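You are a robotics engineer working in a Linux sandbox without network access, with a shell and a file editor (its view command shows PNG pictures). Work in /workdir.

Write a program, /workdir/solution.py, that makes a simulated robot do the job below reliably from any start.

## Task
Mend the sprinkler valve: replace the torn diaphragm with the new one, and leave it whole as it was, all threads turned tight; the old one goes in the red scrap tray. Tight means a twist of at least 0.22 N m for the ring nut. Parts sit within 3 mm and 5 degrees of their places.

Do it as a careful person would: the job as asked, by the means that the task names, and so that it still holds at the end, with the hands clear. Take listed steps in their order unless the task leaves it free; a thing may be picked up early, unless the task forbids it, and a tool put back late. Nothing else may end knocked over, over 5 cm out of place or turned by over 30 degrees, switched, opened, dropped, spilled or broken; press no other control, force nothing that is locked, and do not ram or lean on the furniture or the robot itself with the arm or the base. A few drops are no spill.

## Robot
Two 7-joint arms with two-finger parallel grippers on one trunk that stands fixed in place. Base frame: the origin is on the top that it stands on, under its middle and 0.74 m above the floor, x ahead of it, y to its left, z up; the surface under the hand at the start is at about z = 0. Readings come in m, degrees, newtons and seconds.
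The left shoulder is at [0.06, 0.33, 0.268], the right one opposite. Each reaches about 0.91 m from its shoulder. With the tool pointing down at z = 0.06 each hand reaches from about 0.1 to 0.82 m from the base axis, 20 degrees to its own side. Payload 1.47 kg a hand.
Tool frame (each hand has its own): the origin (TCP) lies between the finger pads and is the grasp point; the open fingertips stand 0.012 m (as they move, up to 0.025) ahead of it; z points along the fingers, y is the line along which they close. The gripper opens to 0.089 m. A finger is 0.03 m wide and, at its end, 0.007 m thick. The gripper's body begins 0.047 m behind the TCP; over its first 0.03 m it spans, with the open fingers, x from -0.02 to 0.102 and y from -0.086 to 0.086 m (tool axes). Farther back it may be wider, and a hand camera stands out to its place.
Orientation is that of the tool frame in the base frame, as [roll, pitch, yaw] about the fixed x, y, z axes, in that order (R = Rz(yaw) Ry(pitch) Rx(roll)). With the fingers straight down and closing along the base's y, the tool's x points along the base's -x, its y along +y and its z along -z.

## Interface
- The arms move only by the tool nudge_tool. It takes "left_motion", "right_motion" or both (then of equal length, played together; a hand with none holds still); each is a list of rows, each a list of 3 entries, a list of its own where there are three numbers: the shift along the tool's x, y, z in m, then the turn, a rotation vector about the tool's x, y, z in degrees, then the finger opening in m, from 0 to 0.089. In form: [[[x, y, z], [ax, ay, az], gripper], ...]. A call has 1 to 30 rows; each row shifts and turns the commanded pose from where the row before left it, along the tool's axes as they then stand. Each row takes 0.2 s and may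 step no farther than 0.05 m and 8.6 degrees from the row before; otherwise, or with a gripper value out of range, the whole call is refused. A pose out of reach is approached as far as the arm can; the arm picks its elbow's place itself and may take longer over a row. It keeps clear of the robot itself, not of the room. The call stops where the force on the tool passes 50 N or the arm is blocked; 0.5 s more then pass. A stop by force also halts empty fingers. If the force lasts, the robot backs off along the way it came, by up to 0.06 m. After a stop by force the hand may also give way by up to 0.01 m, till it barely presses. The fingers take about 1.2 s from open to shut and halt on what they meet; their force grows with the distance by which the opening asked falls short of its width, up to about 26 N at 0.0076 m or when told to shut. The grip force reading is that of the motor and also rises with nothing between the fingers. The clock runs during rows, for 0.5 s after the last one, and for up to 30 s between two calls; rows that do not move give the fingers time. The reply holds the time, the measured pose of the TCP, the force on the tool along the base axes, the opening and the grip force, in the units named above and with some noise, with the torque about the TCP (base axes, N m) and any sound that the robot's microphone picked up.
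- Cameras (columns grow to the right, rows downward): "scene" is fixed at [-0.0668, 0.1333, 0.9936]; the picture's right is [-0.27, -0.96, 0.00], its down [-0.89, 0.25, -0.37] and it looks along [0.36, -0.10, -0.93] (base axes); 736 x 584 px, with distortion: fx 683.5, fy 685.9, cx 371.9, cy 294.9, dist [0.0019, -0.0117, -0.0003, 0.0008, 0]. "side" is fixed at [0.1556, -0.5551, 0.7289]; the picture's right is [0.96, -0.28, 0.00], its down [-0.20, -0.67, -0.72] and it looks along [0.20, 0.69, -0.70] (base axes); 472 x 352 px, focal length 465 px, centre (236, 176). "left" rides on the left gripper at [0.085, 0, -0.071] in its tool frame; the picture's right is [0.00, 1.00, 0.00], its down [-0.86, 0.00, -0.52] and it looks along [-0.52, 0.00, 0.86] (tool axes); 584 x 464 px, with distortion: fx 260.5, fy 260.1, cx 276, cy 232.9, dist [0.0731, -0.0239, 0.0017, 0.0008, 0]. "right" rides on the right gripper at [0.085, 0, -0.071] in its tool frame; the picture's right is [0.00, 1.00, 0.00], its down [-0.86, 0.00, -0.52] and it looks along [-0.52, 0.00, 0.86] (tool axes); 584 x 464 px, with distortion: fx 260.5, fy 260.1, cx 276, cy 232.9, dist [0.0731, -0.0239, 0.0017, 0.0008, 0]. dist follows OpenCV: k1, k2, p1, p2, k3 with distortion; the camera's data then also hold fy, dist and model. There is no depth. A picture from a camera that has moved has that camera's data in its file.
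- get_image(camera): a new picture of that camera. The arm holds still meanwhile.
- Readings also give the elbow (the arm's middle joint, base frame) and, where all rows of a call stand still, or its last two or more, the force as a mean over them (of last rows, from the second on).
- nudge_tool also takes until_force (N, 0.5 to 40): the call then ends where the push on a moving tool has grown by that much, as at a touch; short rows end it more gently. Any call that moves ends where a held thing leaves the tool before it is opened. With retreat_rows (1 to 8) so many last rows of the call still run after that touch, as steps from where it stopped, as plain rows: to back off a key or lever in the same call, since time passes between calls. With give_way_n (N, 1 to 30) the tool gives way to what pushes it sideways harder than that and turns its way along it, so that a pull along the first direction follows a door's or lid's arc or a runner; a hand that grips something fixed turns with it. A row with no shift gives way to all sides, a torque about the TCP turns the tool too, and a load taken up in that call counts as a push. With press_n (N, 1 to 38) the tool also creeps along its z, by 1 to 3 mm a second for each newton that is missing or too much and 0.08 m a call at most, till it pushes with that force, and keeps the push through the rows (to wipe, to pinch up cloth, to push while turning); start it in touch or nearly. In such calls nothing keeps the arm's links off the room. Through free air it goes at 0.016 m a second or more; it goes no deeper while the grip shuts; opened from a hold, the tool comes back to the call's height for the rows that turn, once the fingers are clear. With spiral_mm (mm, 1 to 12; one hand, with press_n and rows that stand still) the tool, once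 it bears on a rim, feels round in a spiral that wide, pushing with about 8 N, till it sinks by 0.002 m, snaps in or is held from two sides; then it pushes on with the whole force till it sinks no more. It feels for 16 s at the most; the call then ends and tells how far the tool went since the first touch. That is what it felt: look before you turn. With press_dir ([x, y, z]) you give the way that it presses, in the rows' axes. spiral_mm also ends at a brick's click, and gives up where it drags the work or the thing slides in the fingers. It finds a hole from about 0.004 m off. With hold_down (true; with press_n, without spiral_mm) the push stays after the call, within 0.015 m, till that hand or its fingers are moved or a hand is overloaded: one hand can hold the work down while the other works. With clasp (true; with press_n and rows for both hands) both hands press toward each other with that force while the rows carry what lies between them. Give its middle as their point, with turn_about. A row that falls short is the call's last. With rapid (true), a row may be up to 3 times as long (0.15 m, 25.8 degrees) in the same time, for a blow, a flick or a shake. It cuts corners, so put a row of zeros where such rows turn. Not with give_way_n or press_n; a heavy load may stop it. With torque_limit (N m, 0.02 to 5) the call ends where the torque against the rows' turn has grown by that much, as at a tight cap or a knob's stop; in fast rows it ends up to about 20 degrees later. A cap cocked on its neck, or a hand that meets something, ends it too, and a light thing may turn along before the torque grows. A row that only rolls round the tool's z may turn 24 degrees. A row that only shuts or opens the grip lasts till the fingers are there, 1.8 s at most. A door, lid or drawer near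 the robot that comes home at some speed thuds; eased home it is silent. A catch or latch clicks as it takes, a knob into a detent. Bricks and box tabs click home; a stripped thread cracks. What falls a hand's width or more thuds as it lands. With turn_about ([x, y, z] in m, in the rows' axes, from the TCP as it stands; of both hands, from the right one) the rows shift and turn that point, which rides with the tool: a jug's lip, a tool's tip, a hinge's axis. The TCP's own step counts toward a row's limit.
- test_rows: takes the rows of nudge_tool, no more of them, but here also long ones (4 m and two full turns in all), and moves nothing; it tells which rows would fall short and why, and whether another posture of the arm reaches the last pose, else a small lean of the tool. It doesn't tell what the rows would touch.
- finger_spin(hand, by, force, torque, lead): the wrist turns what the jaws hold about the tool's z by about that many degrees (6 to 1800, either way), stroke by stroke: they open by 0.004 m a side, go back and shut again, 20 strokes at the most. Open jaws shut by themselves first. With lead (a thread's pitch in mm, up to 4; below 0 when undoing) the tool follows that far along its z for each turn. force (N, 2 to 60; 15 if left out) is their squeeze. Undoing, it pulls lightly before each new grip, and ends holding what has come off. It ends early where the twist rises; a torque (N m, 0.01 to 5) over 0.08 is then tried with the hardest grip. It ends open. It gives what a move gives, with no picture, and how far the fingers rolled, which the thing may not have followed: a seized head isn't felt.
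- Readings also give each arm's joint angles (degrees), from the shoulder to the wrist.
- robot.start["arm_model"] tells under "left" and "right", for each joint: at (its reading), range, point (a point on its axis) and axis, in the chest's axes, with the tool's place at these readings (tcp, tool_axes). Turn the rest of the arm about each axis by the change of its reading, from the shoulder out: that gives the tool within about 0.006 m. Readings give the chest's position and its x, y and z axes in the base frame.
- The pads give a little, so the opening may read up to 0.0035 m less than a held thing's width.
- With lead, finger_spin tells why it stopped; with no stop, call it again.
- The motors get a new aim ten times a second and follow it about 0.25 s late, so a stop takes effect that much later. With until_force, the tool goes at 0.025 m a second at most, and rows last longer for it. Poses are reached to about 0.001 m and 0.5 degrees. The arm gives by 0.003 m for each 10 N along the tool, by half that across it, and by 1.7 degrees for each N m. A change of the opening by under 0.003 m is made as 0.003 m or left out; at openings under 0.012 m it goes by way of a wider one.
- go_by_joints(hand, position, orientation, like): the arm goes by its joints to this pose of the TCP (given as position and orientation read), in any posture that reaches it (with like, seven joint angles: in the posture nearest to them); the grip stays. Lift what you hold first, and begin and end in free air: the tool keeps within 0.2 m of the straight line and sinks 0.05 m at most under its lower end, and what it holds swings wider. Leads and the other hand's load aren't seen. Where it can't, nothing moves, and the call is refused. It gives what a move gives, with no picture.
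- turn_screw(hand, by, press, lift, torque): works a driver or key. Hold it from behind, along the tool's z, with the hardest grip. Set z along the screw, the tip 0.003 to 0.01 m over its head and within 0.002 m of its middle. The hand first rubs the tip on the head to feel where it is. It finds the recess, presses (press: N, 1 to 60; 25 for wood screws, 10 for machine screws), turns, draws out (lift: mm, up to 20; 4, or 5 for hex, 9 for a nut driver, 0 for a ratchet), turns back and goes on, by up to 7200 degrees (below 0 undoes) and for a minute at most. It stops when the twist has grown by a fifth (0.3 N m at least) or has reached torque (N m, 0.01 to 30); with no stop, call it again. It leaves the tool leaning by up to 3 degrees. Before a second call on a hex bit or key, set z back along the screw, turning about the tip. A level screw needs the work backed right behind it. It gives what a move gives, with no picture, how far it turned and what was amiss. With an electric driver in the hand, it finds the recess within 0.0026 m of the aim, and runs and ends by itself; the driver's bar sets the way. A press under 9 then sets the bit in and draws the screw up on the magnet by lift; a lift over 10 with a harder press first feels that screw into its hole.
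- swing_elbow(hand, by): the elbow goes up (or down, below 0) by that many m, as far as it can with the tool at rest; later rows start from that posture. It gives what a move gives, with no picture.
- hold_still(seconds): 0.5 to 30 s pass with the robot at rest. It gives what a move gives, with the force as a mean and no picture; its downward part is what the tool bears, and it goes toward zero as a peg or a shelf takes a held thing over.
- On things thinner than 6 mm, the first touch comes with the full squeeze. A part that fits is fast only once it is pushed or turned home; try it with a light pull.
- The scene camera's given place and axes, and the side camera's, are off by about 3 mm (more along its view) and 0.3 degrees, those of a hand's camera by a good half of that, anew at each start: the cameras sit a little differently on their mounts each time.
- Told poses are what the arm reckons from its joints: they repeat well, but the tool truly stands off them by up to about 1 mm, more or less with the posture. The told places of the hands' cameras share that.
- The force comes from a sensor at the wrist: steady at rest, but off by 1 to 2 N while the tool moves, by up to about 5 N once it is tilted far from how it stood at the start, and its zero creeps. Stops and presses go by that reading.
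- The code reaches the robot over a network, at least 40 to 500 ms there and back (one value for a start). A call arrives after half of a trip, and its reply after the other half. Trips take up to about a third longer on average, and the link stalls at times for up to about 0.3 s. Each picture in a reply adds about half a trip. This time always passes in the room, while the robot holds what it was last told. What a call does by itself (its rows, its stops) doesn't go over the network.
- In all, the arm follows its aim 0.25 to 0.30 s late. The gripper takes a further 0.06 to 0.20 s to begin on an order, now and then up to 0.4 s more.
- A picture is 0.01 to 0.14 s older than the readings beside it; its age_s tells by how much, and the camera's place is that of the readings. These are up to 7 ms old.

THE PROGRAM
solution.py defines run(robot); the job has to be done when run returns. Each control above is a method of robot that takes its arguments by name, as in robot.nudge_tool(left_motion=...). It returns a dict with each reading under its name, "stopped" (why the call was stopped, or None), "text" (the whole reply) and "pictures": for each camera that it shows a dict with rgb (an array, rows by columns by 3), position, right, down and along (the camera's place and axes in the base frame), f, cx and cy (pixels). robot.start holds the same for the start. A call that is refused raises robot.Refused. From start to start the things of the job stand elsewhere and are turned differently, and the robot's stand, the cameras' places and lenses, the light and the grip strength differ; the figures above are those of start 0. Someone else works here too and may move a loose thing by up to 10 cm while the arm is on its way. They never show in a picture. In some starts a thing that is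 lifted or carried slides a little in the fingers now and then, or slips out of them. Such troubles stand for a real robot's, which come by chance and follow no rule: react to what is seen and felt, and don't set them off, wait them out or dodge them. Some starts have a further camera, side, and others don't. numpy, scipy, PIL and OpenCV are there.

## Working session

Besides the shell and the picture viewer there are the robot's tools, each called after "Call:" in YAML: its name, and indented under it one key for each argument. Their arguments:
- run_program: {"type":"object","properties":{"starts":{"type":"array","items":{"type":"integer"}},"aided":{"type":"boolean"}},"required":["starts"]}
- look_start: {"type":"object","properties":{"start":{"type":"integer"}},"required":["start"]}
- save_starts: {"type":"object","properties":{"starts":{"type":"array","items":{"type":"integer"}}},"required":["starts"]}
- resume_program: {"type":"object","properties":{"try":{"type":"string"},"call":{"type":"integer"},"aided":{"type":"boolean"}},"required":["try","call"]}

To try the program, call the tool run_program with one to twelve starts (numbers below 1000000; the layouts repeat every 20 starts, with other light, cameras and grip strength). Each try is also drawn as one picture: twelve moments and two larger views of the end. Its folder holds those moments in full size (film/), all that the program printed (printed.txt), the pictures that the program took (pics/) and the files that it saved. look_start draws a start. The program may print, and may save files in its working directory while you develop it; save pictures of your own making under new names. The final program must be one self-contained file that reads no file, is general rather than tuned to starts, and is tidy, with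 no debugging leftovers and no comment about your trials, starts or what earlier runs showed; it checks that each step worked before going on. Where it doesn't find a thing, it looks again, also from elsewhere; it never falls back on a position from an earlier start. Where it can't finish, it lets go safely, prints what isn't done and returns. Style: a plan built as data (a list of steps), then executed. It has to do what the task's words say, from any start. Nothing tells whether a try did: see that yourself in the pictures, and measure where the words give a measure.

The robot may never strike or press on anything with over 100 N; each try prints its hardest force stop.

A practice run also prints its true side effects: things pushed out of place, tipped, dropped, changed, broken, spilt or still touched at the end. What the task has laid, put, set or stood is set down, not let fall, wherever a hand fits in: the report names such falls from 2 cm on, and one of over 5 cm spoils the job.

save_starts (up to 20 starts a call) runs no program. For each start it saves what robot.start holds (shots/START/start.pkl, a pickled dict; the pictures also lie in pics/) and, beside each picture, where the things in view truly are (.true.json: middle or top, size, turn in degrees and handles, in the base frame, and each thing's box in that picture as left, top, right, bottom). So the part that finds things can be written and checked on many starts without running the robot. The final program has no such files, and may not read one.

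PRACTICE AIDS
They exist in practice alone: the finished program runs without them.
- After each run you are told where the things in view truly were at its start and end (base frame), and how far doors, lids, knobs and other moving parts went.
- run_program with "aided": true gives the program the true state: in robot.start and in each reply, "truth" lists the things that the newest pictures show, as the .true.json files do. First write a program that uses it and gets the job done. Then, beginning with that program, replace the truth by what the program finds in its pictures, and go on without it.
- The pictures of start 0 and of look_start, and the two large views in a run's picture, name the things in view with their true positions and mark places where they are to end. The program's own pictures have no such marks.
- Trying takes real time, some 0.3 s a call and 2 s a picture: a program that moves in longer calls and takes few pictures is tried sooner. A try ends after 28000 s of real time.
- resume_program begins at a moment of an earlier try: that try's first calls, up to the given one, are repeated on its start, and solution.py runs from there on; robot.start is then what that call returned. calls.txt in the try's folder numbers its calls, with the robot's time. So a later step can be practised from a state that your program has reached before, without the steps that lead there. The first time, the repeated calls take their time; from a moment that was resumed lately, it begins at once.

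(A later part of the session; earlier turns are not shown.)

```bash
cd /workdir && sed -n 1,420p mend.py
```

```text
"""Mend the sprinkler valve: swap the torn diaphragm for the new one and close the valve tight.

Things are found by matching the outlines of simple solids to the colours in the pictures.
The valve's axis is then felt with the fingers, which also calibrates the hand's camera.
Lengths are in metres and angles in degrees.
"""
import contextlib
import itertools
import math
from dataclasses import dataclass, field, replace
from typing import NamedTuple

import cv2
import numpy as np
from scipy.spatial.transform import Rotation

PLAN = [
    ("survey", None),
    ("centre_on_valve", None),
    ("unscrew", "ring nut"),
    ("set_aside", "ring nut"),
    ("set_aside", "bonnet"),
    ("set_aside", "spring"),
    ("scrap", "torn diaphragm"),
    ("insert", "new diaphragm"),
    ("insert", "spring"),
    ("insert", "bonnet"),
    ("screw_on", "ring nut"),
    ("withdraw", None),
]
ATTEMPTS = 16

UP = np.array([0.0, 0.0, 1.0])
FLAT = np.array([1.0, 1.0, 0.0])
PITCH = 0.003
MOST_TURNING = 2200
TIGHT = 0.4
NUT_TIGHT_AT = 0.072
TRAY_FLOOR = 0.004
RIGHTING_LEANS = (-55.0, 35.0)      # a lying part is taken at the first lean and stood up at the second
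SHOULDERS = {"left": np.array([0.06, 0.33, 0.0]), "right": np.array([0.06, -0.33, 0.0])}
SHOULDER_HEIGHT = 0.268


class Retry(Exception):
    """The step did not work and is to be begun again."""


class Stuck(Retry):
    """An arm has been held up."""

    def __init__(self, hand):
        super().__init__("the arm did not get where it was sent")
        self.hand = hand


class Slipped(Retry):
    """What the fingers held has fallen."""

    def __init__(self, part):
        super().__init__("it slipped out of the fingers")
        self.part = part


class GiveUp(Exception):
    """The job cannot be finished."""


# ---------------------------------------------------------------------------------------------
# Shapes: lists of (material, corners of a convex solid), from the foot upward.

def turn(axis, degrees):
    return Rotation.from_euler(axis, degrees, degrees=True).as_matrix()


def azimuth(direction):
    return math.degrees(math.atan2(direction[1], direction[0]))


def nearest_turn(angle, near):
    """The same angle, give or take whole turns, that lies nearest to another."""
    return near + (angle - near + 180) % 360 - 180


def drum(radius, low, high, top_radius=None):
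    a = np.linspace(0, 2 * np.pi, 32, endpoint=False)
    return np.vstack([np.column_stack([r * np.cos(a), r * np.sin(a), np.full_like(a, z)])
                      for r, z in ((radius, low), (top_radius or radius, high))])


def pipe(radius, half_length):
    return drum(radius, -half_length, half_length)[:, [0, 2, 1]] + 0.037 * UP


def box(xs, ys, zs):
    return np.array([[x, y, z] for x in xs for y in ys for z in zs])


def posed(shape, place, axes=np.eye(3)):
    return [(material, corners @ axes.T + place) for material, corners in shape]


def corners_of(shape):
    return np.vstack([corners for _, corners in shape])


def diaphragm(disc, stem):
    return [(disc, drum(0.019, 0.0005, 0.004)), (stem, drum(0.0048, 0.004, 0.0245))]


BODY = [("board", box((-0.045, 0.045), (-0.14, 0.14), (0.0, 0.012))), ("white", pipe(0.0155, 0.13)),
        ("dark", pipe(0.018, 0.05)), ("dark", drum(0.0245, 0.025, 0.081))]
FITTINGS = [("any", pipe(0.02, 0.138))] + [("any", box((-0.043, 0.043), (0.1 * end, 0.138 * end), (0.0, 0.015)))
                                           for end in (-1, 1)]
NUT = [("grey", drum(0.029, 0.001, 0.0172)), ("hole", drum(0.016, 0.0152, 0.0152))]
BONNET = [("green", drum(0.0235, 0.006, 0.009)), ("green", drum(0.016, 0.009, 0.026)),
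          ("green", drum(0.016, 0.026, 0.032, 0.0115)), ("dark", drum(0.0115, 0.032, 0.0595))]
SPRING = [("coil", drum(0.008, -0.0005, 0.0245))]
TRAY = [("red", np.vstack([drum(0.011, 0.0, 0.024) + at for at in box((-0.048, 0.048), (-0.038, 0.038), (0,))]))]
VALVE_TOP = posed(NUT[:1], NUT_TIGHT_AT * UP) + posed(BONNET[1:], 0.075 * UP)
ROBOT = [("any", corners) for corners in
         [drum(0.052, 0.0, 0.06), box((-0.06, 0.067), (-0.026, 0.026), (0.08, 0.115)),
          box((-0.09, 0.015), (-0.03, 0.03), (0.1, 0.25))]
         + [drum(r, 0.0, h) + at for r, h in ((0.064, 0.02), (0.05, 0.25)) for at in SHOULDERS.values()]]


def fingertip(opening):
    """How far the fingertips stand ahead of the TCP."""
    return 0.012 + 0.013 * math.sqrt(max(0.0, 1 - (opening / 0.089) ** 2))


def fingers(opening):
    tip, half = fingertip(opening), opening / 2
    shape = []
    for side in (-1, 1):
        end = box((-0.015, 0.015), (side * half, side * (half + 0.007)), (tip,))
        knuckle = box((-0.015, 0.015), (side * half, side * (half + 0.02)), (tip - 0.04,))
        root = box((-0.018, 0.018), (side * 0.01, side * (0.055 + 0.7 * half)), (-0.047,))
        shape += [("any", np.vstack([end, knuckle])), ("any", np.vstack([knuckle, root]))]
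    return shape


def gripper_points(opening):
    """Points that fill the gripper, in the tool's axes."""
    linkage = [box((-0.022, 0.022), (0.0, side * (0.068 + 0.2 * opening)), (-0.08, -0.045)) for side in (-1, 1)]
    housing = box((-0.038, 0.038), (-0.052, 0.052), (-0.15, -0.075))
    camera = box((0.022, 0.105), (-0.02, 0.02), (-0.1, -0.053))
    blend = np.linspace([1, 0], [0, 1], 6)
    weights = np.kron(np.kron(blend, blend), blend)
    return np.vstack([weights @ corners for corners in [*linkage, housing, camera, *(c for _, c in fingers(opening))]])


class Grip(NamedTuple):
    tips: float                 # how far up a part's axis the fingertips come
    width: float                # the part's width there
    opening: float              # how wide the fingers open around it


@dataclass
class Thing:
    shape: list
    colour: str                 # the material by which it is spotted
    grips: tuple = ()           # for a part of the valve: when it stands, and when it lies
    tilts: tuple = ()           # of its axis, in the ways in which it can lie
    seat: float = 0.0           # height of its foot when it is put into the valve
    seated: bool = False
    place: np.ndarray = None    # its foot, as last known
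    axes: np.ndarray = field(default_factory=lambda: np.eye(3))
    heading: float = None       # the hand's heading when it was set down
    lost: bool = True
    fallen: bool = False        # it may lie any way up, or rest on something
    misses: list = field(default_factory=list)      # where it seemed to be, but could not be taken

    @property
    def lying(self):
        return bool(self.axes[2, 2] < 0.5)

    @property
    def grip(self):
        return self.grips[self.lying]

    def solids(self):
        return posed(self.shape, self.place, self.axes)

    def middle(self):
        return corners_of(self.solids()).mean(axis=0) * FLAT

    def stances(self):
        """The ways in which it may rest on the table, as (height of its foot, axes)."""
        if not self.grips:
            return [(0.0, turn("z", angle)) for angle in range(0, 180, 15)]
        stances = [(0.0, np.eye(3) if self.lying else self.axes)]
        for tilt in self.tilts if self.fallen else ():
            height = -np.min(corners_of(self.shape) @ turn("y", tilt)[2])
            stances += [(height, turn("z", angle) @ turn("y", tilt)) for angle in range(0, 360 if tilt < 180 else 1, 20)]
        return stances


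def job_things():
    stem, rim = Grip(0.014, 0.0084, 0.026), Grip(0.006, 0.039, 0.058)
    nut = Grip(0.0045, 0.0587, 0.075), Grip(0.014, 0.0587, 0.078)
    bonnet = Grip(0.0385, 0.024, 0.042), Grip(0.052, 0.024, 0.05)
    spring = Grip(0.0105, 0.0158, 0.032), Grip(0.016, 0.0158, 0.04)
    return {
        "valve": Thing(BODY + VALVE_TOP, "green"),
        "tray": Thing(TRAY, "red"),
        "ring nut": Thing(NUT, "grey", nut, tilts=(90, 180), seat=0.080, seated=True),
        "bonnet": Thing(BONNET, "green", bonnet, tilts=(103,), seat=0.075, seated=True),
        "spring": Thing(SPRING, "coil", spring, tilts=(90,), seat=0.074, seated=True),
        "torn diaphragm": Thing(diaphragm("worn", "any"), "worn", (stem, rim), tilts=(125,), seat=0.070, seated=True),
        "new diaphragm": Thing(diaphragm("blue", "white"), "blue", (stem, rim), tilts=(125,), seat=0.070),
    }


# ---------------------------------------------------------------------------------------------
# Seeing

def ramp(value, zero, one):
    return np.clip((value - zero) / (one - zero), 0.0, 1.0)


def blur(image, sigma):
    return cv2.GaussianBlur(image, (0, 0), sigma)


def window(image, low, high):
    """The part of an image between two pixel corners, zero outside it."""
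    shift = np.float32([[1, 0, -low[0]], [0, 1, -low[1]]])
    return cv2.warpAffine(image, shift, tuple(map(int, high - low)), flags=cv2.INTER_NEAREST)


def materials(rgb, seen):
    """How much each pixel looks like each material, judged against the colour of the table's wood."""
    log = np.log(blur(np.float32(rgb), 0.7) + 6)
    tone = np.dstack([log[..., 0] - log[..., 1], log[..., 2] - log[..., 1], log.mean(axis=2)])
    sample = tone[::4, ::4][seen[::4, ::4] > 0]
    wood = np.array([0.09, -0.3, 0.0])
    for width in (0.1, 0.06, 0.04, 0.03, 0.03):
        weight = np.exp(-np.sum((sample - wood)[:, :2] ** 2, axis=1) / (2 * width ** 2)) + 1e-12
        wood = weight @ sample / weight.sum()
    red, blue, light = np.moveaxis(tone - np.float32(wood), 2, 0)
    cool, green = blue - red, -blue - red
    looks = {"blue": ramp(cool, 0.45, 1.1), "green": ramp(green, 0.05, 0.45), "red": ramp(red, 0.25, 0.65)}
    plain = 1 - np.maximum.reduce(list(looks.values()))
    pale = ramp(cool, 0.05, 0.22) * plain
    ground = blur(cv2.morphologyEx(blur(cool, 1.5), cv2.MORPH_OPEN, np.ones((41, 41))), 3)
    looks.update(board=ramp(-cool, 0.05, 0.18) * plain,
                 white=pale * ramp(light, -0.25, 0.15),
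                 dark=np.maximum(pale * ramp(light, 0.15, -0.15), plain * ramp(light, -0.6, -1.0)),
                 grey=ramp(cool, 0.03, 0.3) * plain * ramp(light, 0.3, 0.05),
                 worn=ramp(cool, 0.03, 0.18) * plain,
                 coil=ramp(cool - ground, 0.03, 0.15) * plain,
                 wood=ramp(abs(cool), 0.14, 0.08) * ramp(abs(green), 0.14, 0.08) * ramp(light, -1.0, -0.7))
    looks["ground"] = np.maximum.reduce([looks["wood"], looks["board"], looks["red"]])
    return looks


class View:
    """One picture with its camera. `shift` corrects the camera's told place."""

    def __init__(self, picture, shift=0.0, gripper=None):
        self.eye = np.array(picture["position"]) + shift
        self.axes = np.array([picture["right"], picture["down"], picture["along"]])
        self.focal = np.array([picture["f"], picture.get("fy", picture["f"])])
        self.centre = np.array([picture["cx"], picture["cy"]])
        self.dist = picture.get("dist", np.zeros(5))
        self.size = np.array(picture["rgb"].shape[1::-1])
        self.clear = np.ones(self.size[::-1], np.float32)
        if gripper:
            self.clear[int(0.9 * self.size[1]):] = 0
            self.clear *= 1 - self.covered(gripper)
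        self.seen = self.clear
        self.looks = materials(picture["rgb"], self.clear)

    def project(self, points):
        local = (points - self.eye) @ self.axes.T
        flat = np.clip(local[..., :2] / np.maximum(local[..., 2:], 1e-3), -3.0, 3.0)
        x, y = flat[..., 0], flat[..., 1]
        k1, k2, p1, p2, k3 = self.dist
        rr = np.minimum(x * x + y * y, 2.2)
        scale = 1 + rr * (k1 + rr * (k2 + rr * k3))
        bent = [x * scale + 2 * p1 * x * y + p2 * (rr + 2 * x * x), y * scale + 2 * p2 * x * y + p1 * (rr + 2 * y * y)]
        return np.stack(bent, axis=-1) * self.focal + self.centre

    def covered(self, solids):
        mask = np.zeros(self.size[::-1], np.uint8)
        for _, corners in solids:
            if np.all((corners - self.eye) @ self.axes[2] > 0):
                cv2.fillConvexPoly(mask, cv2.convexHull(np.int32(self.project(corners))), 1)
        return cv2.dilate(mask, np.ones((5, 5)))

    def ignore(self, solids):
        self.seen = self.clear * (1 - self.covered(solids))

    def sample(self, material, points):
        """How much the picture looks like the material at these points; zero where they are not seen."""
        image = np.float32(self.seen * self.looks.get(material, 1.0))
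        pixels = np.float32(self.project(points)).reshape(len(points), -1, 2)
        return cv2.remap(image, pixels, None, cv2.INTER_LINEAR).reshape(points.shape[:-1])

    def share(self, material, place, radius):
        """The share of a circle, as far as it is seen, that shows the material."""
        circle = drum(radius, 0.0, 0.0) + place
        return self.sample(material, circle).sum() / max(self.sample("any", circle).sum(), 8.0)

    def match(self, solids, reach, edge):
        """Slide the solids' outlines over the picture. Gives the best level shift and its quality, 0 to 1."""
        middle = corners_of(solids).mean(axis=0)
        pixel = self.project(middle)
        if np.any(pixel < 0) or np.any(pixel > self.size) or np.linalg.norm(middle - self.eye) < 0.07:
            return np.zeros(3), 0.0
        per_metre = (self.project(middle + 0.001 * np.eye(3)[:2]) - pixel).T / 0.001
        scale = np.abs(per_metre).sum(axis=1).max()
        sigma, slack = max(1.2, edge * scale), int(reach * scale) + 2
        pixels = self.project(corners_of(solids))
        low, high = np.int32(pixels.min(axis=0) - 3 * sigma), np.int32(pixels.max(axis=0) + 3 * sigma)
        names = sorted({material for material, _ in solids})
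        canvas = np.zeros(3 * (high - low)[::-1], np.uint8)
        for material, corners in sorted(solids, key=lambda s: (s[0] == "hole", s[1].mean(axis=0) @ (self.eye - middle))):
            hull = cv2.convexHull(np.int32(16 * (3 * (self.project(corners) - low) + 1)))
            cv2.fillConvexPoly(canvas, hull, names.index(material) + 1, shift=4)
        seen, around = window(self.seen, low, high), window(self.seen, low - slack, high + slack)
        response, whole, shown = 0.0, 1e-9, 0.0
        for label, material in enumerate(names, 1):
            if material in self.looks:
                mask = cv2.resize(np.float32(canvas == label), seen.shape[::-1], interpolation=cv2.INTER_AREA)
                mask = blur(mask, 0.8)
                kernel = mask - blur(mask, sigma)
                whole, shown = whole + np.sum(kernel * mask), shown + np.sum(kernel * mask * seen)
                area = window(self.looks[material], low - slack, high + slack) * around
                response = response + cv2.matchTemplate(area, kernel * seen, cv2.TM_CCORR)
        row, column = np.unravel_index(np.argmax(response[1:-1, 1:-1]), (2 * slack - 1,) * 2)
        peak = response[row:row + 3, column:column + 3]
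        fine = [np.clip((c - a) / max(2 * (2 * b - a - c), 1e-9), -1, 1) for a, b, c in (peak[1], peak[:, 1])]
        shift = np.linalg.solve(per_metre, np.array([column, row]) + 1 - slack + fine)
        return np.append(shift, 0.0), float(peak[1, 1] / max(shown, 0.5 * whole))

    def fit(self, shape, place, axes=np.eye(3), reach=0.008):
        """The best match near a place, as (quality, place, axes)."""
        for reach, edge in ((reach, 0.003), (0.002, 0.0015)):
            shift, quality = self.match(posed(shape, place, axes), reach, edge)
            place = place + shift
        return quality, place, axes

    def search(self, thing, zone):
        """The good matches for a thing, as (quality, place, axes), in a zone (a mask over the table's grid)."""
        coloured = corners_of([solid for solid in thing.shape if solid[0] == thing.colour])
        hits = GRID[zone & (self.sample(thing.colour, GRID + (coloured[:, 2].mean() + 0.005) * UP) > 0.45)]
        rough = []
        for seed in np.unique(np.round(hits / 0.025), axis=0) * 0.025:
            for height, axes in thing.stances():
                place = seed - axes @ coloured.mean(axis=0) * FLAT + height * UP
                shift, quality = self.match(posed(thing.shape, place, axes), 0.018, 0.004)
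                rough.append((quality, place + shift, axes))
        found = []
        for quality, place, axes in sorted(rough, key=lambda match: -match[0]):
            rivals = [other[1] for other in found if abs(other[2][2, 2] - axes[2, 2]) < 0.5]
            if quality > 0.25 and sum(np.linalg.norm(place - other) < 0.02 for other in rivals) <= bool(place[2]):
                best = self.fit(thing.shape, place, axes)
                for angle in (8, -8, 4, -4, 2, -2) if place[2] or not thing.grips else ():
                    other = self.fit(thing.shape, best[1], turn("z", angle) @ best[2])
                    best = other if other[0] > best[0] else best
                found.append(best)
        return found


# ---------------------------------------------------------------------------------------------
# The table as a map

CELL = 0.004
GRID = np.stack(np.meshgrid(np.arange(-0.12, 0.76, CELL), np.arange(-0.62, 0.62, CELL), [0.0], indexing="ij"), -1)[:, :, 0]


def cell(points):
    index = np.clip(np.round((points[..., :2] - GRID[0, 0, :2]) / CELL), 0, np.array(GRID.shape[:2]) - 1).astype(int)
    return index[..., 0], index[..., 1]


def disc(radius):
    return cv2.getStructuringElement(cv2.MORPH_ELLIPSE, (2 * round(radius / CELL) + 1,) * 2)


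def depth_inside(mask):
    return cv2.distanceTransform(np.uint8(mask), cv2.DIST_L2, 5) * CELL


def distance_from(place):
    return np.linalg.norm((GRID - place) * FLAT, axis=2)


def relief(solids):
    heights = np.zeros(GRID.shape[:2], np.float32)
    for _, corners in sorted(solids, key=lambda solid: solid[1][:, 2].max()):
        outline = cv2.convexHull(np.int32(np.column_stack(cell(corners)[::-1])))
        cv2.fillConvexPoly(heights, outline, float(corners[:, 2].max()) + 0.002)
    return heights


def lowest(heights, points, pose):
    """The lowest height of the TCP, over the pose's place, at which points in the tool's axes clear the heights."""
    offsets = points @ pose.axes().T
    return float(np.max(heights[cell(offsets + pose.place)] - offsets[:, 2]))


class Table:
    """Where the table has been seen bare. The rest counts as tall and steep, like the leaflet on its stand."""

    def __init__(self):
        self.bare = np.zeros(GRID.shape[:2], bool)
        self.top = self.bare

    def add(self, view, solids):
        view.ignore([])
        wood = (view.sample("wood", GRID) > 0.9) & (distance_from(view.eye) < 1.5 * view.eye[2])
        self.bare |= cv2.morphologyEx(np.uint8(wood), cv2.MORPH_OPEN, disc(0.02)) > 0
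        self.bare |= cv2.dilate(relief(solids), disc(0.012)) > 0
        joined = cv2.morphologyEx(np.uint8(self.bare), cv2.MORPH_CLOSE, disc(0.008))
        joined = cv2.morphologyEx(joined, cv2.MORPH_OPEN, disc(0.008))
        _, labels = cv2.connectedComponents(joined)
        self.top = labels == 1 + np.argmax(np.append(np.bincount(labels.ravel())[1:], 0))
```

```bash
cd /workdir && sed -n 420,830p mend.py
```

```text
        self.top = labels == 1 + np.argmax(np.append(np.bincount(labels.ravel())[1:], 0))

    def heights(self, solids, margin):
        unknown = np.minimum(2.7 * depth_inside(np.repeat(~self.top, 3, axis=1))[:, 1::3], 0.275)
        return cv2.dilate(np.maximum(unknown, relief(solids)), disc(margin))


# ---------------------------------------------------------------------------------------------
# Moving

class Pose(NamedTuple):
    """A pose of the TCP. The heading is the way to the hand's camera; with no lean the fingers point down."""
    place: np.ndarray
    heading: float
    lean: float = 0.0

    def axes(self):
        return turn("z", self.heading) @ turn("y", self.lean) @ np.diag([1.0, -1.0, -1.0])

    def wrist(self):
        return self.place - 0.247 * self.axes()[:, 2]

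    def at(self, height):
        return self._replace(place=self.place * FLAT + height * UP)

    def raised(self, rise):
        return self._replace(place=self.place + rise * UP)

    def apart(self, other):
        """The way to another pose, with the turn counted as a length."""
        return np.linalg.norm(other.place - self.place) + 0.0005 * abs(other.heading - self.heading)


def between(start, end, step, swing):
    count = max(1, math.ceil(np.linalg.norm(end.place - start.place) / step),
                math.ceil((abs(end.heading - start.heading) + abs(end.lean - start.lean)) / swing))
    return [Pose(*(a + (b - a) * i / count for a, b in zip(start, end))) for i in range(1, count + 1)]


def through(start, route, step, swing):
    return [pose for a, b in zip([start] + route, route) for pose in between(a, b, step, swing)]


def hug(path, floors):
    """Give the poses of a level path the least heights that clear the floors and change by ramps."""
    run = np.cumsum([0] + [a.apart(b) for a, b in zip(path, path[1:])])
    heights = np.max(np.array(floors) - 2 * abs(run[:, None] - run), axis=1)
    return [pose.at(height) for pose, height in zip(path, heights)]


class Hand:
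    """One arm. It keeps track of the commanded pose, since the rows are steps from there."""

    def __init__(self, robot, name):
        self.robot, self.name = robot, name
        self.side = 1 if name == "left" else -1
        self.camera_shift = np.zeros(3)
        self.load = None            # the thing in the fingers
        self.load_width = None
        self.load_foot = None       # its foot and its axes, in the tool's axes
        self.load_axes = None
        self.trail = []             # the poses by which it came through free air
        self.read(robot.start)
        self.opening = min(self.width, 0.089)
        self.pose = self.aim_axes = None
        twist = self.side * robot.start[name + "_joint angles"][6]
        self.find_aim([Pose(self.place, self.outward(self.place) + twist)])

    def read(self, reply):
        self.place = np.array(reply[self.name + "_position"])
        self.axes = Rotation.from_euler("xyz", reply[self.name + "_orientation"], degrees=True).as_matrix()
        self.width = reply[self.name + "_grip_width"]
        self.force = np.array(reply[self.name + "_wrist_force"])
        return reply

    def find_aim(self, path, within=0.003):
        """After a move that ended early: the commanded pose is where the hand stands on its path, or off it."""
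        def here(pose):
            return Pose(self.place, nearest_turn(azimuth(self.axes[:, 1]) + 90, pose.heading), pose.lean)

        nearest = min(path, key=lambda pose: pose.apart(here(pose)))
        if np.linalg.norm(nearest.place - self.place) < within and abs(here(nearest).heading - nearest.heading) < 1.5:
            self.pose, self.aim_axes = nearest, nearest.axes()
        else:
            self.pose, self.aim_axes = here(nearest), self.axes

    def outward(self, place):
        """The heading at a place that leaves the wrist's last joint in the middle of its range."""
        return azimuth(place - SHOULDERS[self.name])

    def at_ease(self, pose):
        """Whether the arm is neither folded up nor stretched out at a pose."""
        return 0.27 < np.linalg.norm(pose.wrist() - SHOULDERS[self.name] - SHOULDER_HEIGHT * UP) < 0.66

    def headings(self, place, liked=None, step=15):
        """The headings that the wrist allows at a place, in steps from the one that is liked, the nearest first."""
        outward, liked = self.outward(place), self.pose.heading if liked is None else liked
        allowed = [liked + angle for angle in range(-720, 721, step) if abs(liked + angle - outward) < 166]
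        return sorted(allowed, key=lambda heading: abs(heading - liked) + 360 * (abs(heading - outward) > 140))

    def rows(self, poses):
        rows, place, axes = [], self.pose.place, self.aim_axes
        for pose in poses:
            spin = Rotation.from_matrix(axes.T @ pose.axes()).as_rotvec(degrees=True)
            rows.append([(axes.T @ (pose.place - place)).tolist(), spin.tolist(), self.opening])
            place, axes = pose.place, pose.axes()
        return {self.name + "_motion": rows}

    def reaches(self, route):
        return "every row is in reach" in self.robot.test_rows(**self.rows(through(self.pose, route, 1.0, 120)))["text"]

    def follow(self, route, step=0.035, swing=8.0, slack=0.008, **limits):
        """Move through the poses, to within the slack. Tells whether one of the limits ended the move."""
        poses = through(self.pose, route, step, swing)
        for first in range(0, len(poses), 30):
            start, part = self.pose, poses[first:first + 30]
            stopped = self.read(self.robot.nudge_tool(**self.rows(part), **limits))["stopped"]
            self.pose, self.aim_axes = part[-1], part[-1].axes()
            miss = Rotation.from_matrix(self.axes @ self.aim_axes.T).as_rotvec()
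            short = max(np.linalg.norm(self.place - self.pose.place), 0.08 * np.linalg.norm(miss))
            if stopped or short > 0.008:
                self.find_aim([start] + through(start, part, 0.0005, 1.0))
            self.check_load()
            if stopped and limits:
                return True
            if stopped or short > slack:
                raise Stuck(self)
        if short <= 0.008 and (self.load or self.opening):
            self.pose = self.pose._replace(place=self.pose.place + 0.35 * (self.place - self.pose.place))
            self.aim_axes = Rotation.from_rotvec(0.35 * miss).as_matrix() @ self.aim_axes
        return False

    def travel(self, route):
        try:
            self.follow(route, step=0.03)
        finally:
            self.trail += route[:1 + np.argmin([self.pose.apart(pose) for pose in route])]

    def back_out(self):
        """Go back a stretch of the way by which the hand came."""
        way, self.trail = self.trail[:-8:-1], self.trail[:-6]
        if way:
            self.follow(way, step=0.005, swing=4.0, until_force=6)

    def roll_to(self, goal):
        """Shift to a pose nearby, then roll to its heading with the fingers open."""
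        if self.follow([goal._replace(heading=self.pose.heading), goal], step=0.004, swing=22.0, torque_limit=1.0):
            raise Retry("the fingers met something")

    def lower(self, goal, beyond=0.03):
        """Go gently down onto a pose, or beyond it, until something bears. Gives how far above the pose that was."""
        for _ in range(2):
            near = goal.at(min(self.pose.place[2], goal.place[2] + 0.014))
            descent = through(self.pose, [goal.at(self.pose.place[2]), near], 0.005, 8.0)
            self.follow(descent + between(near, goal.raised(-beyond), 0.002, 8.0), until_force=4)
            gap = self.place[2] - goal.place[2]
            if gap < 0.002:
                break
        return gap

    def feel_in(self):
        """Feel round in a spiral with the load bearing. Tells whether it sank in or is held from the sides."""
        reply = self.read(self.robot.nudge_tool(**self.rows([self.pose] * 2), press_n=8, spiral_mm=4))
        self.find_aim([self.pose], within=0.0)
        self.check_load()
        return "sank and bears again" in reply["text"]

    def set_opening(self, opening):
        if opening != self.opening or not opening:
            self.opening = opening
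            self.read(self.robot.nudge_tool(**{self.name + "_motion": [[[0, 0, 0], [0, 0, 0], opening]]}))

    def grip(self, part):
        """Shut the fingers. Tells whether they hold the part; a fallen one will do at any width."""
        self.set_opening(0.0)
        return abs(self.width - part.grip.width) < 0.003 or part.fallen and not part.seated and self.width > 0.005

    def take_up(self, part):
        """Note how a gripped part sits in the fingers."""
        self.load, self.load_width, part.seated = part, self.width, False
        self.load_foot = self.axes.T @ (part.place - self.place) * [1, part.fallen, 1]
        self.load_axes = self.pose.axes().T @ part.axes

    def load_pose(self):
        return self.place + self.axes @ self.load_foot, self.pose.axes() @ self.load_axes

    def upright_lean(self):
        """The lean at which the load stands upright."""
        return round(azimuth(-self.load_axes[[2, 0], 2]))

    def check_load(self):
        if self.load and abs(self.width - self.load_width) > 0.003:
            self.set_opening(0.0)
            self.load.fallen, self.load_width = True, self.width
            if self.width < 0.002:
                part, self.load = self.load, None
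                part.place, part.axes, part.lost = self.load_pose()[0] * FLAT, np.eye(3), True
                raise Slipped(part)

    def points(self, opening):
        """Points on the gripper and on what it holds, in the tool's axes."""
        if not self.load:
            return gripper_points(opening)
        load = corners_of(posed(self.load.shape, self.load_foot, self.load_axes))
        return np.vstack([gripper_points(self.width), gripper_points(opening), load, self.load_foot])

    def arm_points(self, pose):
        """Points under the wrist and the forearm at a pose, in the tool's axes."""
        wrist = pose.wrist() - pose.place
        to_shoulder = SHOULDERS[self.name] + SHOULDER_HEIGHT * UP - pose.wrist()
        span = np.linalg.norm(to_shoulder)
        elbow = wrist + 0.55 * to_shoulder + math.sqrt(max(0.0, 0.33 ** 2 - span ** 2 / 4)) * UP
        points = [drum(0.05, -0.03, -0.03) + at for at in np.linspace(0.45 * wrist, wrist, 4)]
        points += [drum(0.09, -0.06, -0.06) + at for at in np.linspace(wrist, elbow, 8)]
        return np.vstack(points) @ pose.axes()

    def view(self):
        picture = self.robot.get_image(camera=self.name)["pictures"][self.name]
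        gripper = posed(fingers(self.width), self.place, self.axes)
        if self.load:
            gripper += posed(self.load.shape, *self.load_pose())
        return View(picture, self.axes @ self.camera_shift, gripper)


# ---------------------------------------------------------------------------------------------
# The job

class Job:
    def __init__(self, robot):
        self.robot = robot
        self.things = job_things()
        self.valve, self.tray, self.nut = (self.things[name] for name in ("valve", "tray", "ring nut"))
        self.table = Table()
        self.hands = [Hand(robot, name) for name in SHOULDERS]
        self.main = self.hand = self.hands[0]
        self.stroke = None          # the headings between which the main hand turns the nut
        self.goal = None            # the pose that was last made for
        self.shunned = []           # goals on the way to which the arm got stuck

    # What stands where

    def solids(self, without=None):
        known = [thing for thing in self.things.values() if not thing.lost and thing is not without
                 and thing is not self.hand.load]
        return [solid for thing in known for solid in thing.solids()]

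    def heights(self, margin, without=None):
        return self.table.heights(ROBOT + self.solids(without), margin)

    def put_valve_at(self, place):
        self.valve.shape, self.valve.place = BODY + FITTINGS, place
        for part in self.things.values():
            if part.seated:
                part.place, part.lost = place + (NUT_TIGHT_AT if part is self.nut else part.seat) * UP, False

    def spot(self, thing, view):
        """Find a thing on the table in a picture, and note its place."""
        others = ROBOT + self.solids(without=thing)
        view.ignore([solid for solid in others if not (thing.fallen and solid[0] in ("board", "red"))])
        known, expected = thing.place is not None, thing.axes[:, 2]
        origin = thing.middle() if known else np.array([0.25, 0.0, 0.0])
        zone = self.table.top & (distance_from(origin) < 0.3) if known else distance_from(origin) < 0.5
        best = 0.0
        for quality, place, axes in view.search(thing, zone):
            match = replace(thing, place=place, axes=axes)
            middle = match.middle()
            radius = np.linalg.norm(corners_of(match.solids()) * FLAT - middle, axis=1).max() + 0.012
            ground = view.share("ground" if thing.fallen else "wood", middle, radius)
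            doubt = known * (np.linalg.norm(middle - origin) / 0.2) ** 2 + 0.1 * (axes[:, 2] @ expected < -0.5)
            doubt += sum(np.linalg.norm(middle - miss) < 0.015 for miss in thing.misses)
            score = quality * (1 + ground) / (1 + doubt)
            if quality > 0.45 and ground > (0.6 if thing.colour == "coil" else 0.25) and score > best:
                best, thing.place, thing.axes = score, place, axes
        thing.lost = not best
        self.table.add(view, ROBOT + self.solids())
        return not thing.lost

    def scene(self):
        return View(self.robot.get_image(camera="scene")["pictures"]["scene"])

    def views_around(self, place):
        """Pictures of a place and its surroundings, from more and more viewpoints."""
        hand = self.hand
        for away, angle in ((0.0, 0), (0.0, 120), (0.0, 240), (0.12, 0), (0.12, 120), (0.12, 240)):
            over = place * FLAT + turn("z", angle) @ [away, 0, 0] + (0.24 + away) * UP
            liked = nearest_turn(hand.pose.heading + bool(angle) * 120, hand.outward(over))
            if self.approach([Pose(over, heading) for heading in hand.headings(over, liked)[:4]], 0.0, 0.089):
                yield hand.view()
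        self.rest(hand)
        yield self.scene()

    def seek(self, thing):
        if not any(self.spot(thing, view) for view in self.views_around(thing.place)):
            raise GiveUp("it is nowhere to be seen")

    # Getting there

    def rest(self, hand):
        place = np.array([0.28, 0.5 * hand.side, 0.4])
        twist = np.clip(hand.pose.heading - hand.outward(hand.pose.place), -90, 90)
        if hand.place[2] < 0.3:
            hand.follow([hand.pose.at(0.33)], slack=0.03)
        hand.trail = []
        hand.follow([Pose(place, hand.outward(place) + twist)], slack=0.08)

    def use(self, hand):
        if hand is not self.hand:
            self.rest(self.hand)
            self.hand = hand

    def with_room(self, goals, opening, without=None, barely=False):
        """Those poses at which gripper and arm fit: first the roomy ones, from which the camera sees the work.
        To fit barely, the gripper needs no margin, and may come down on what is low and sturdy."""
        if not goals:
            return []
        points = gripper_points(opening)
        sight = np.linspace([0.015, 0.0, 0.022], [0.085, 0.0, -0.071], 12)
        solids = self.solids(without)
        room, roomy = self.table.heights(solids, 0.0), self.heights(0.016, without)
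        if barely:
            tight = self.table.heights([solid for solid in solids if solid[0] not in ("board", "red", "grey")], 0.0)
        else:
            tight = self.heights(0.004, without)
        fitting = [goal for goal in goals if goal.place[2] >= lowest(tight, points, goal)
                   and goal.place[2] >= lowest(room, self.hand.arm_points(goal), goal)
                   and all(goal.lean != other.lean or goal.apart(other) > 0.02 for other in self.shunned)]
        return sorted(fitting, key=lambda goal: lowest(roomy, np.vstack([points, sight]), goal) > goal.place[2])

    def ways(self, goal, hover, opening):
        """Paths over all obstacles to above a goal. With a load, those that keep low over open table come first."""
        hand, start = self.hand, self.hand.pose
        heights = np.maximum(self.table.heights(self.solids(), 0.012), 0.01 if hand.load else 0.045)
        points = hand.points(opening)
        middle = (start.place + goal.place) / 2
        corners = [np.array([max(middle[0], 0.26), middle[1], 0.0])]
        if hand.load:
            across = self.valve.axes[:, np.argmax(abs(self.valve.axes[0]))]
            corners += [self.valve.place + side * 0.085 * across for side in (-1, 1)]
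        paths = []
        for route in [[goal]] + [[end._replace(place=corner), goal] for corner in corners for end in (start, goal)]:
            path = [start] + through(start, [pose.at(start.place[2]) for pose in route], 0.013, 4.0)
            floors = [lowest(heights, points, pose) + 0.019 for pose in path]
            above = goal.at(max(floors[-1], goal.place[2] + hover))
            paths.append(hug(path, [max(floors[0], start.place[2]), *floors[1:-1], above.place[2]]) + [above])
        if hand.load:
            clutter, depth = 0.02 + blur(np.sqrt(self.heights(0.0)), 0.04 / CELL), points[:, 2].max()
            paths.sort(key=lambda path: sum(clutter[cell(pose.place)] * (pose.place[2] - depth) for pose in path))
        return paths[:4 if hand.load else 3]

    def approach(self, goals, hover, opening):
        """Travel to above the first goal that the arm can reach, and give that goal."""
        hand = self.hand
        for goal in goals:
            for *path, above in self.ways(goal, hover, opening):
                if hand.reaches(path[::math.ceil(len(path) / 20)] + [path[-1], goal]):
                    if not hand.load:
                        hand.opening = opening
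                    self.goal = goal
                    hand.travel([path[0]] + path[:-1:2] + [path[-1], above, above])
                    return goal
        return None

    def grip_pose(self, part, heading, lean=0.0):
        forward, _, down = Pose(0, heading, lean).axes().T
        dip = 0.015 * abs(forward[2])
        tips = part.place + part.grip.tips * part.axes[:, 2]
        if part.lying:
            tips = tips * FLAT + (0.003 + dip + np.min(corners_of(part.solids())[:, 2])) * UP
            tips += 0.015 * forward * FLAT * (lean == RIGHTING_LEANS[0])
        else:
            tips += max(0.0, 0.003 + dip - part.grip.tips) * UP
        return Pose(tips - fingertip(part.grip.width) * down, heading, lean)

    def put_pose(self, place, heading):
        """The pose that sets the load down at a place: upright, unless the hand would have to lean too far."""
        hand = self.hand
        righting = hand.pose.lean in RIGHTING_LEANS
        pose = Pose(0, heading, min(hand.upright_lean(), RIGHTING_LEANS[1]) if righting else hand.pose.lean)
        depth = np.min(hand.points(hand.width) @ pose.axes()[2])
        return pose._replace(place=place - pose.axes() @ hand.load_foot * FLAT - (depth - 0.0002) * UP)

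    # Taking and putting

    def take(self, part):
        """Get a part into the fingers and lift it a little."""
        if self.hand.load is part:
            return
        if part.lost:
            self.seek(part)
        goal = self.reach_into_valve(part) if part.seated else self.reach_for(part)
        hand = self.hand
        if hand.grip(part):
            hand.take_up(part)
            if not hand.follow([hand.pose.raised(0.015)], step=0.005, until_force=12 if part.fallen else 40):
                return
            hand.load = None
        part.misses.append(part.middle())
        part.seated, part.lost, part.fallen = False, True, True
        self.shunned.append(goal)
        hand.set_opening(part.grip.opening)
        hand.follow([hand.pose.raised(0.05)], step=0.01)
        raise Retry("the fingers did not get hold of it")

    def feel_down(self, goal):
        """Lower the open fingers to a pose. Tells whether they met something, and then stops just above that."""
        hand = self.hand
        blocked = hand.follow([goal.at(hand.pose.place[2]), goal], step=0.004, until_force=5)
        if blocked:
            hand.follow([hand.pose.raised(0.003)])
        return blocked
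```

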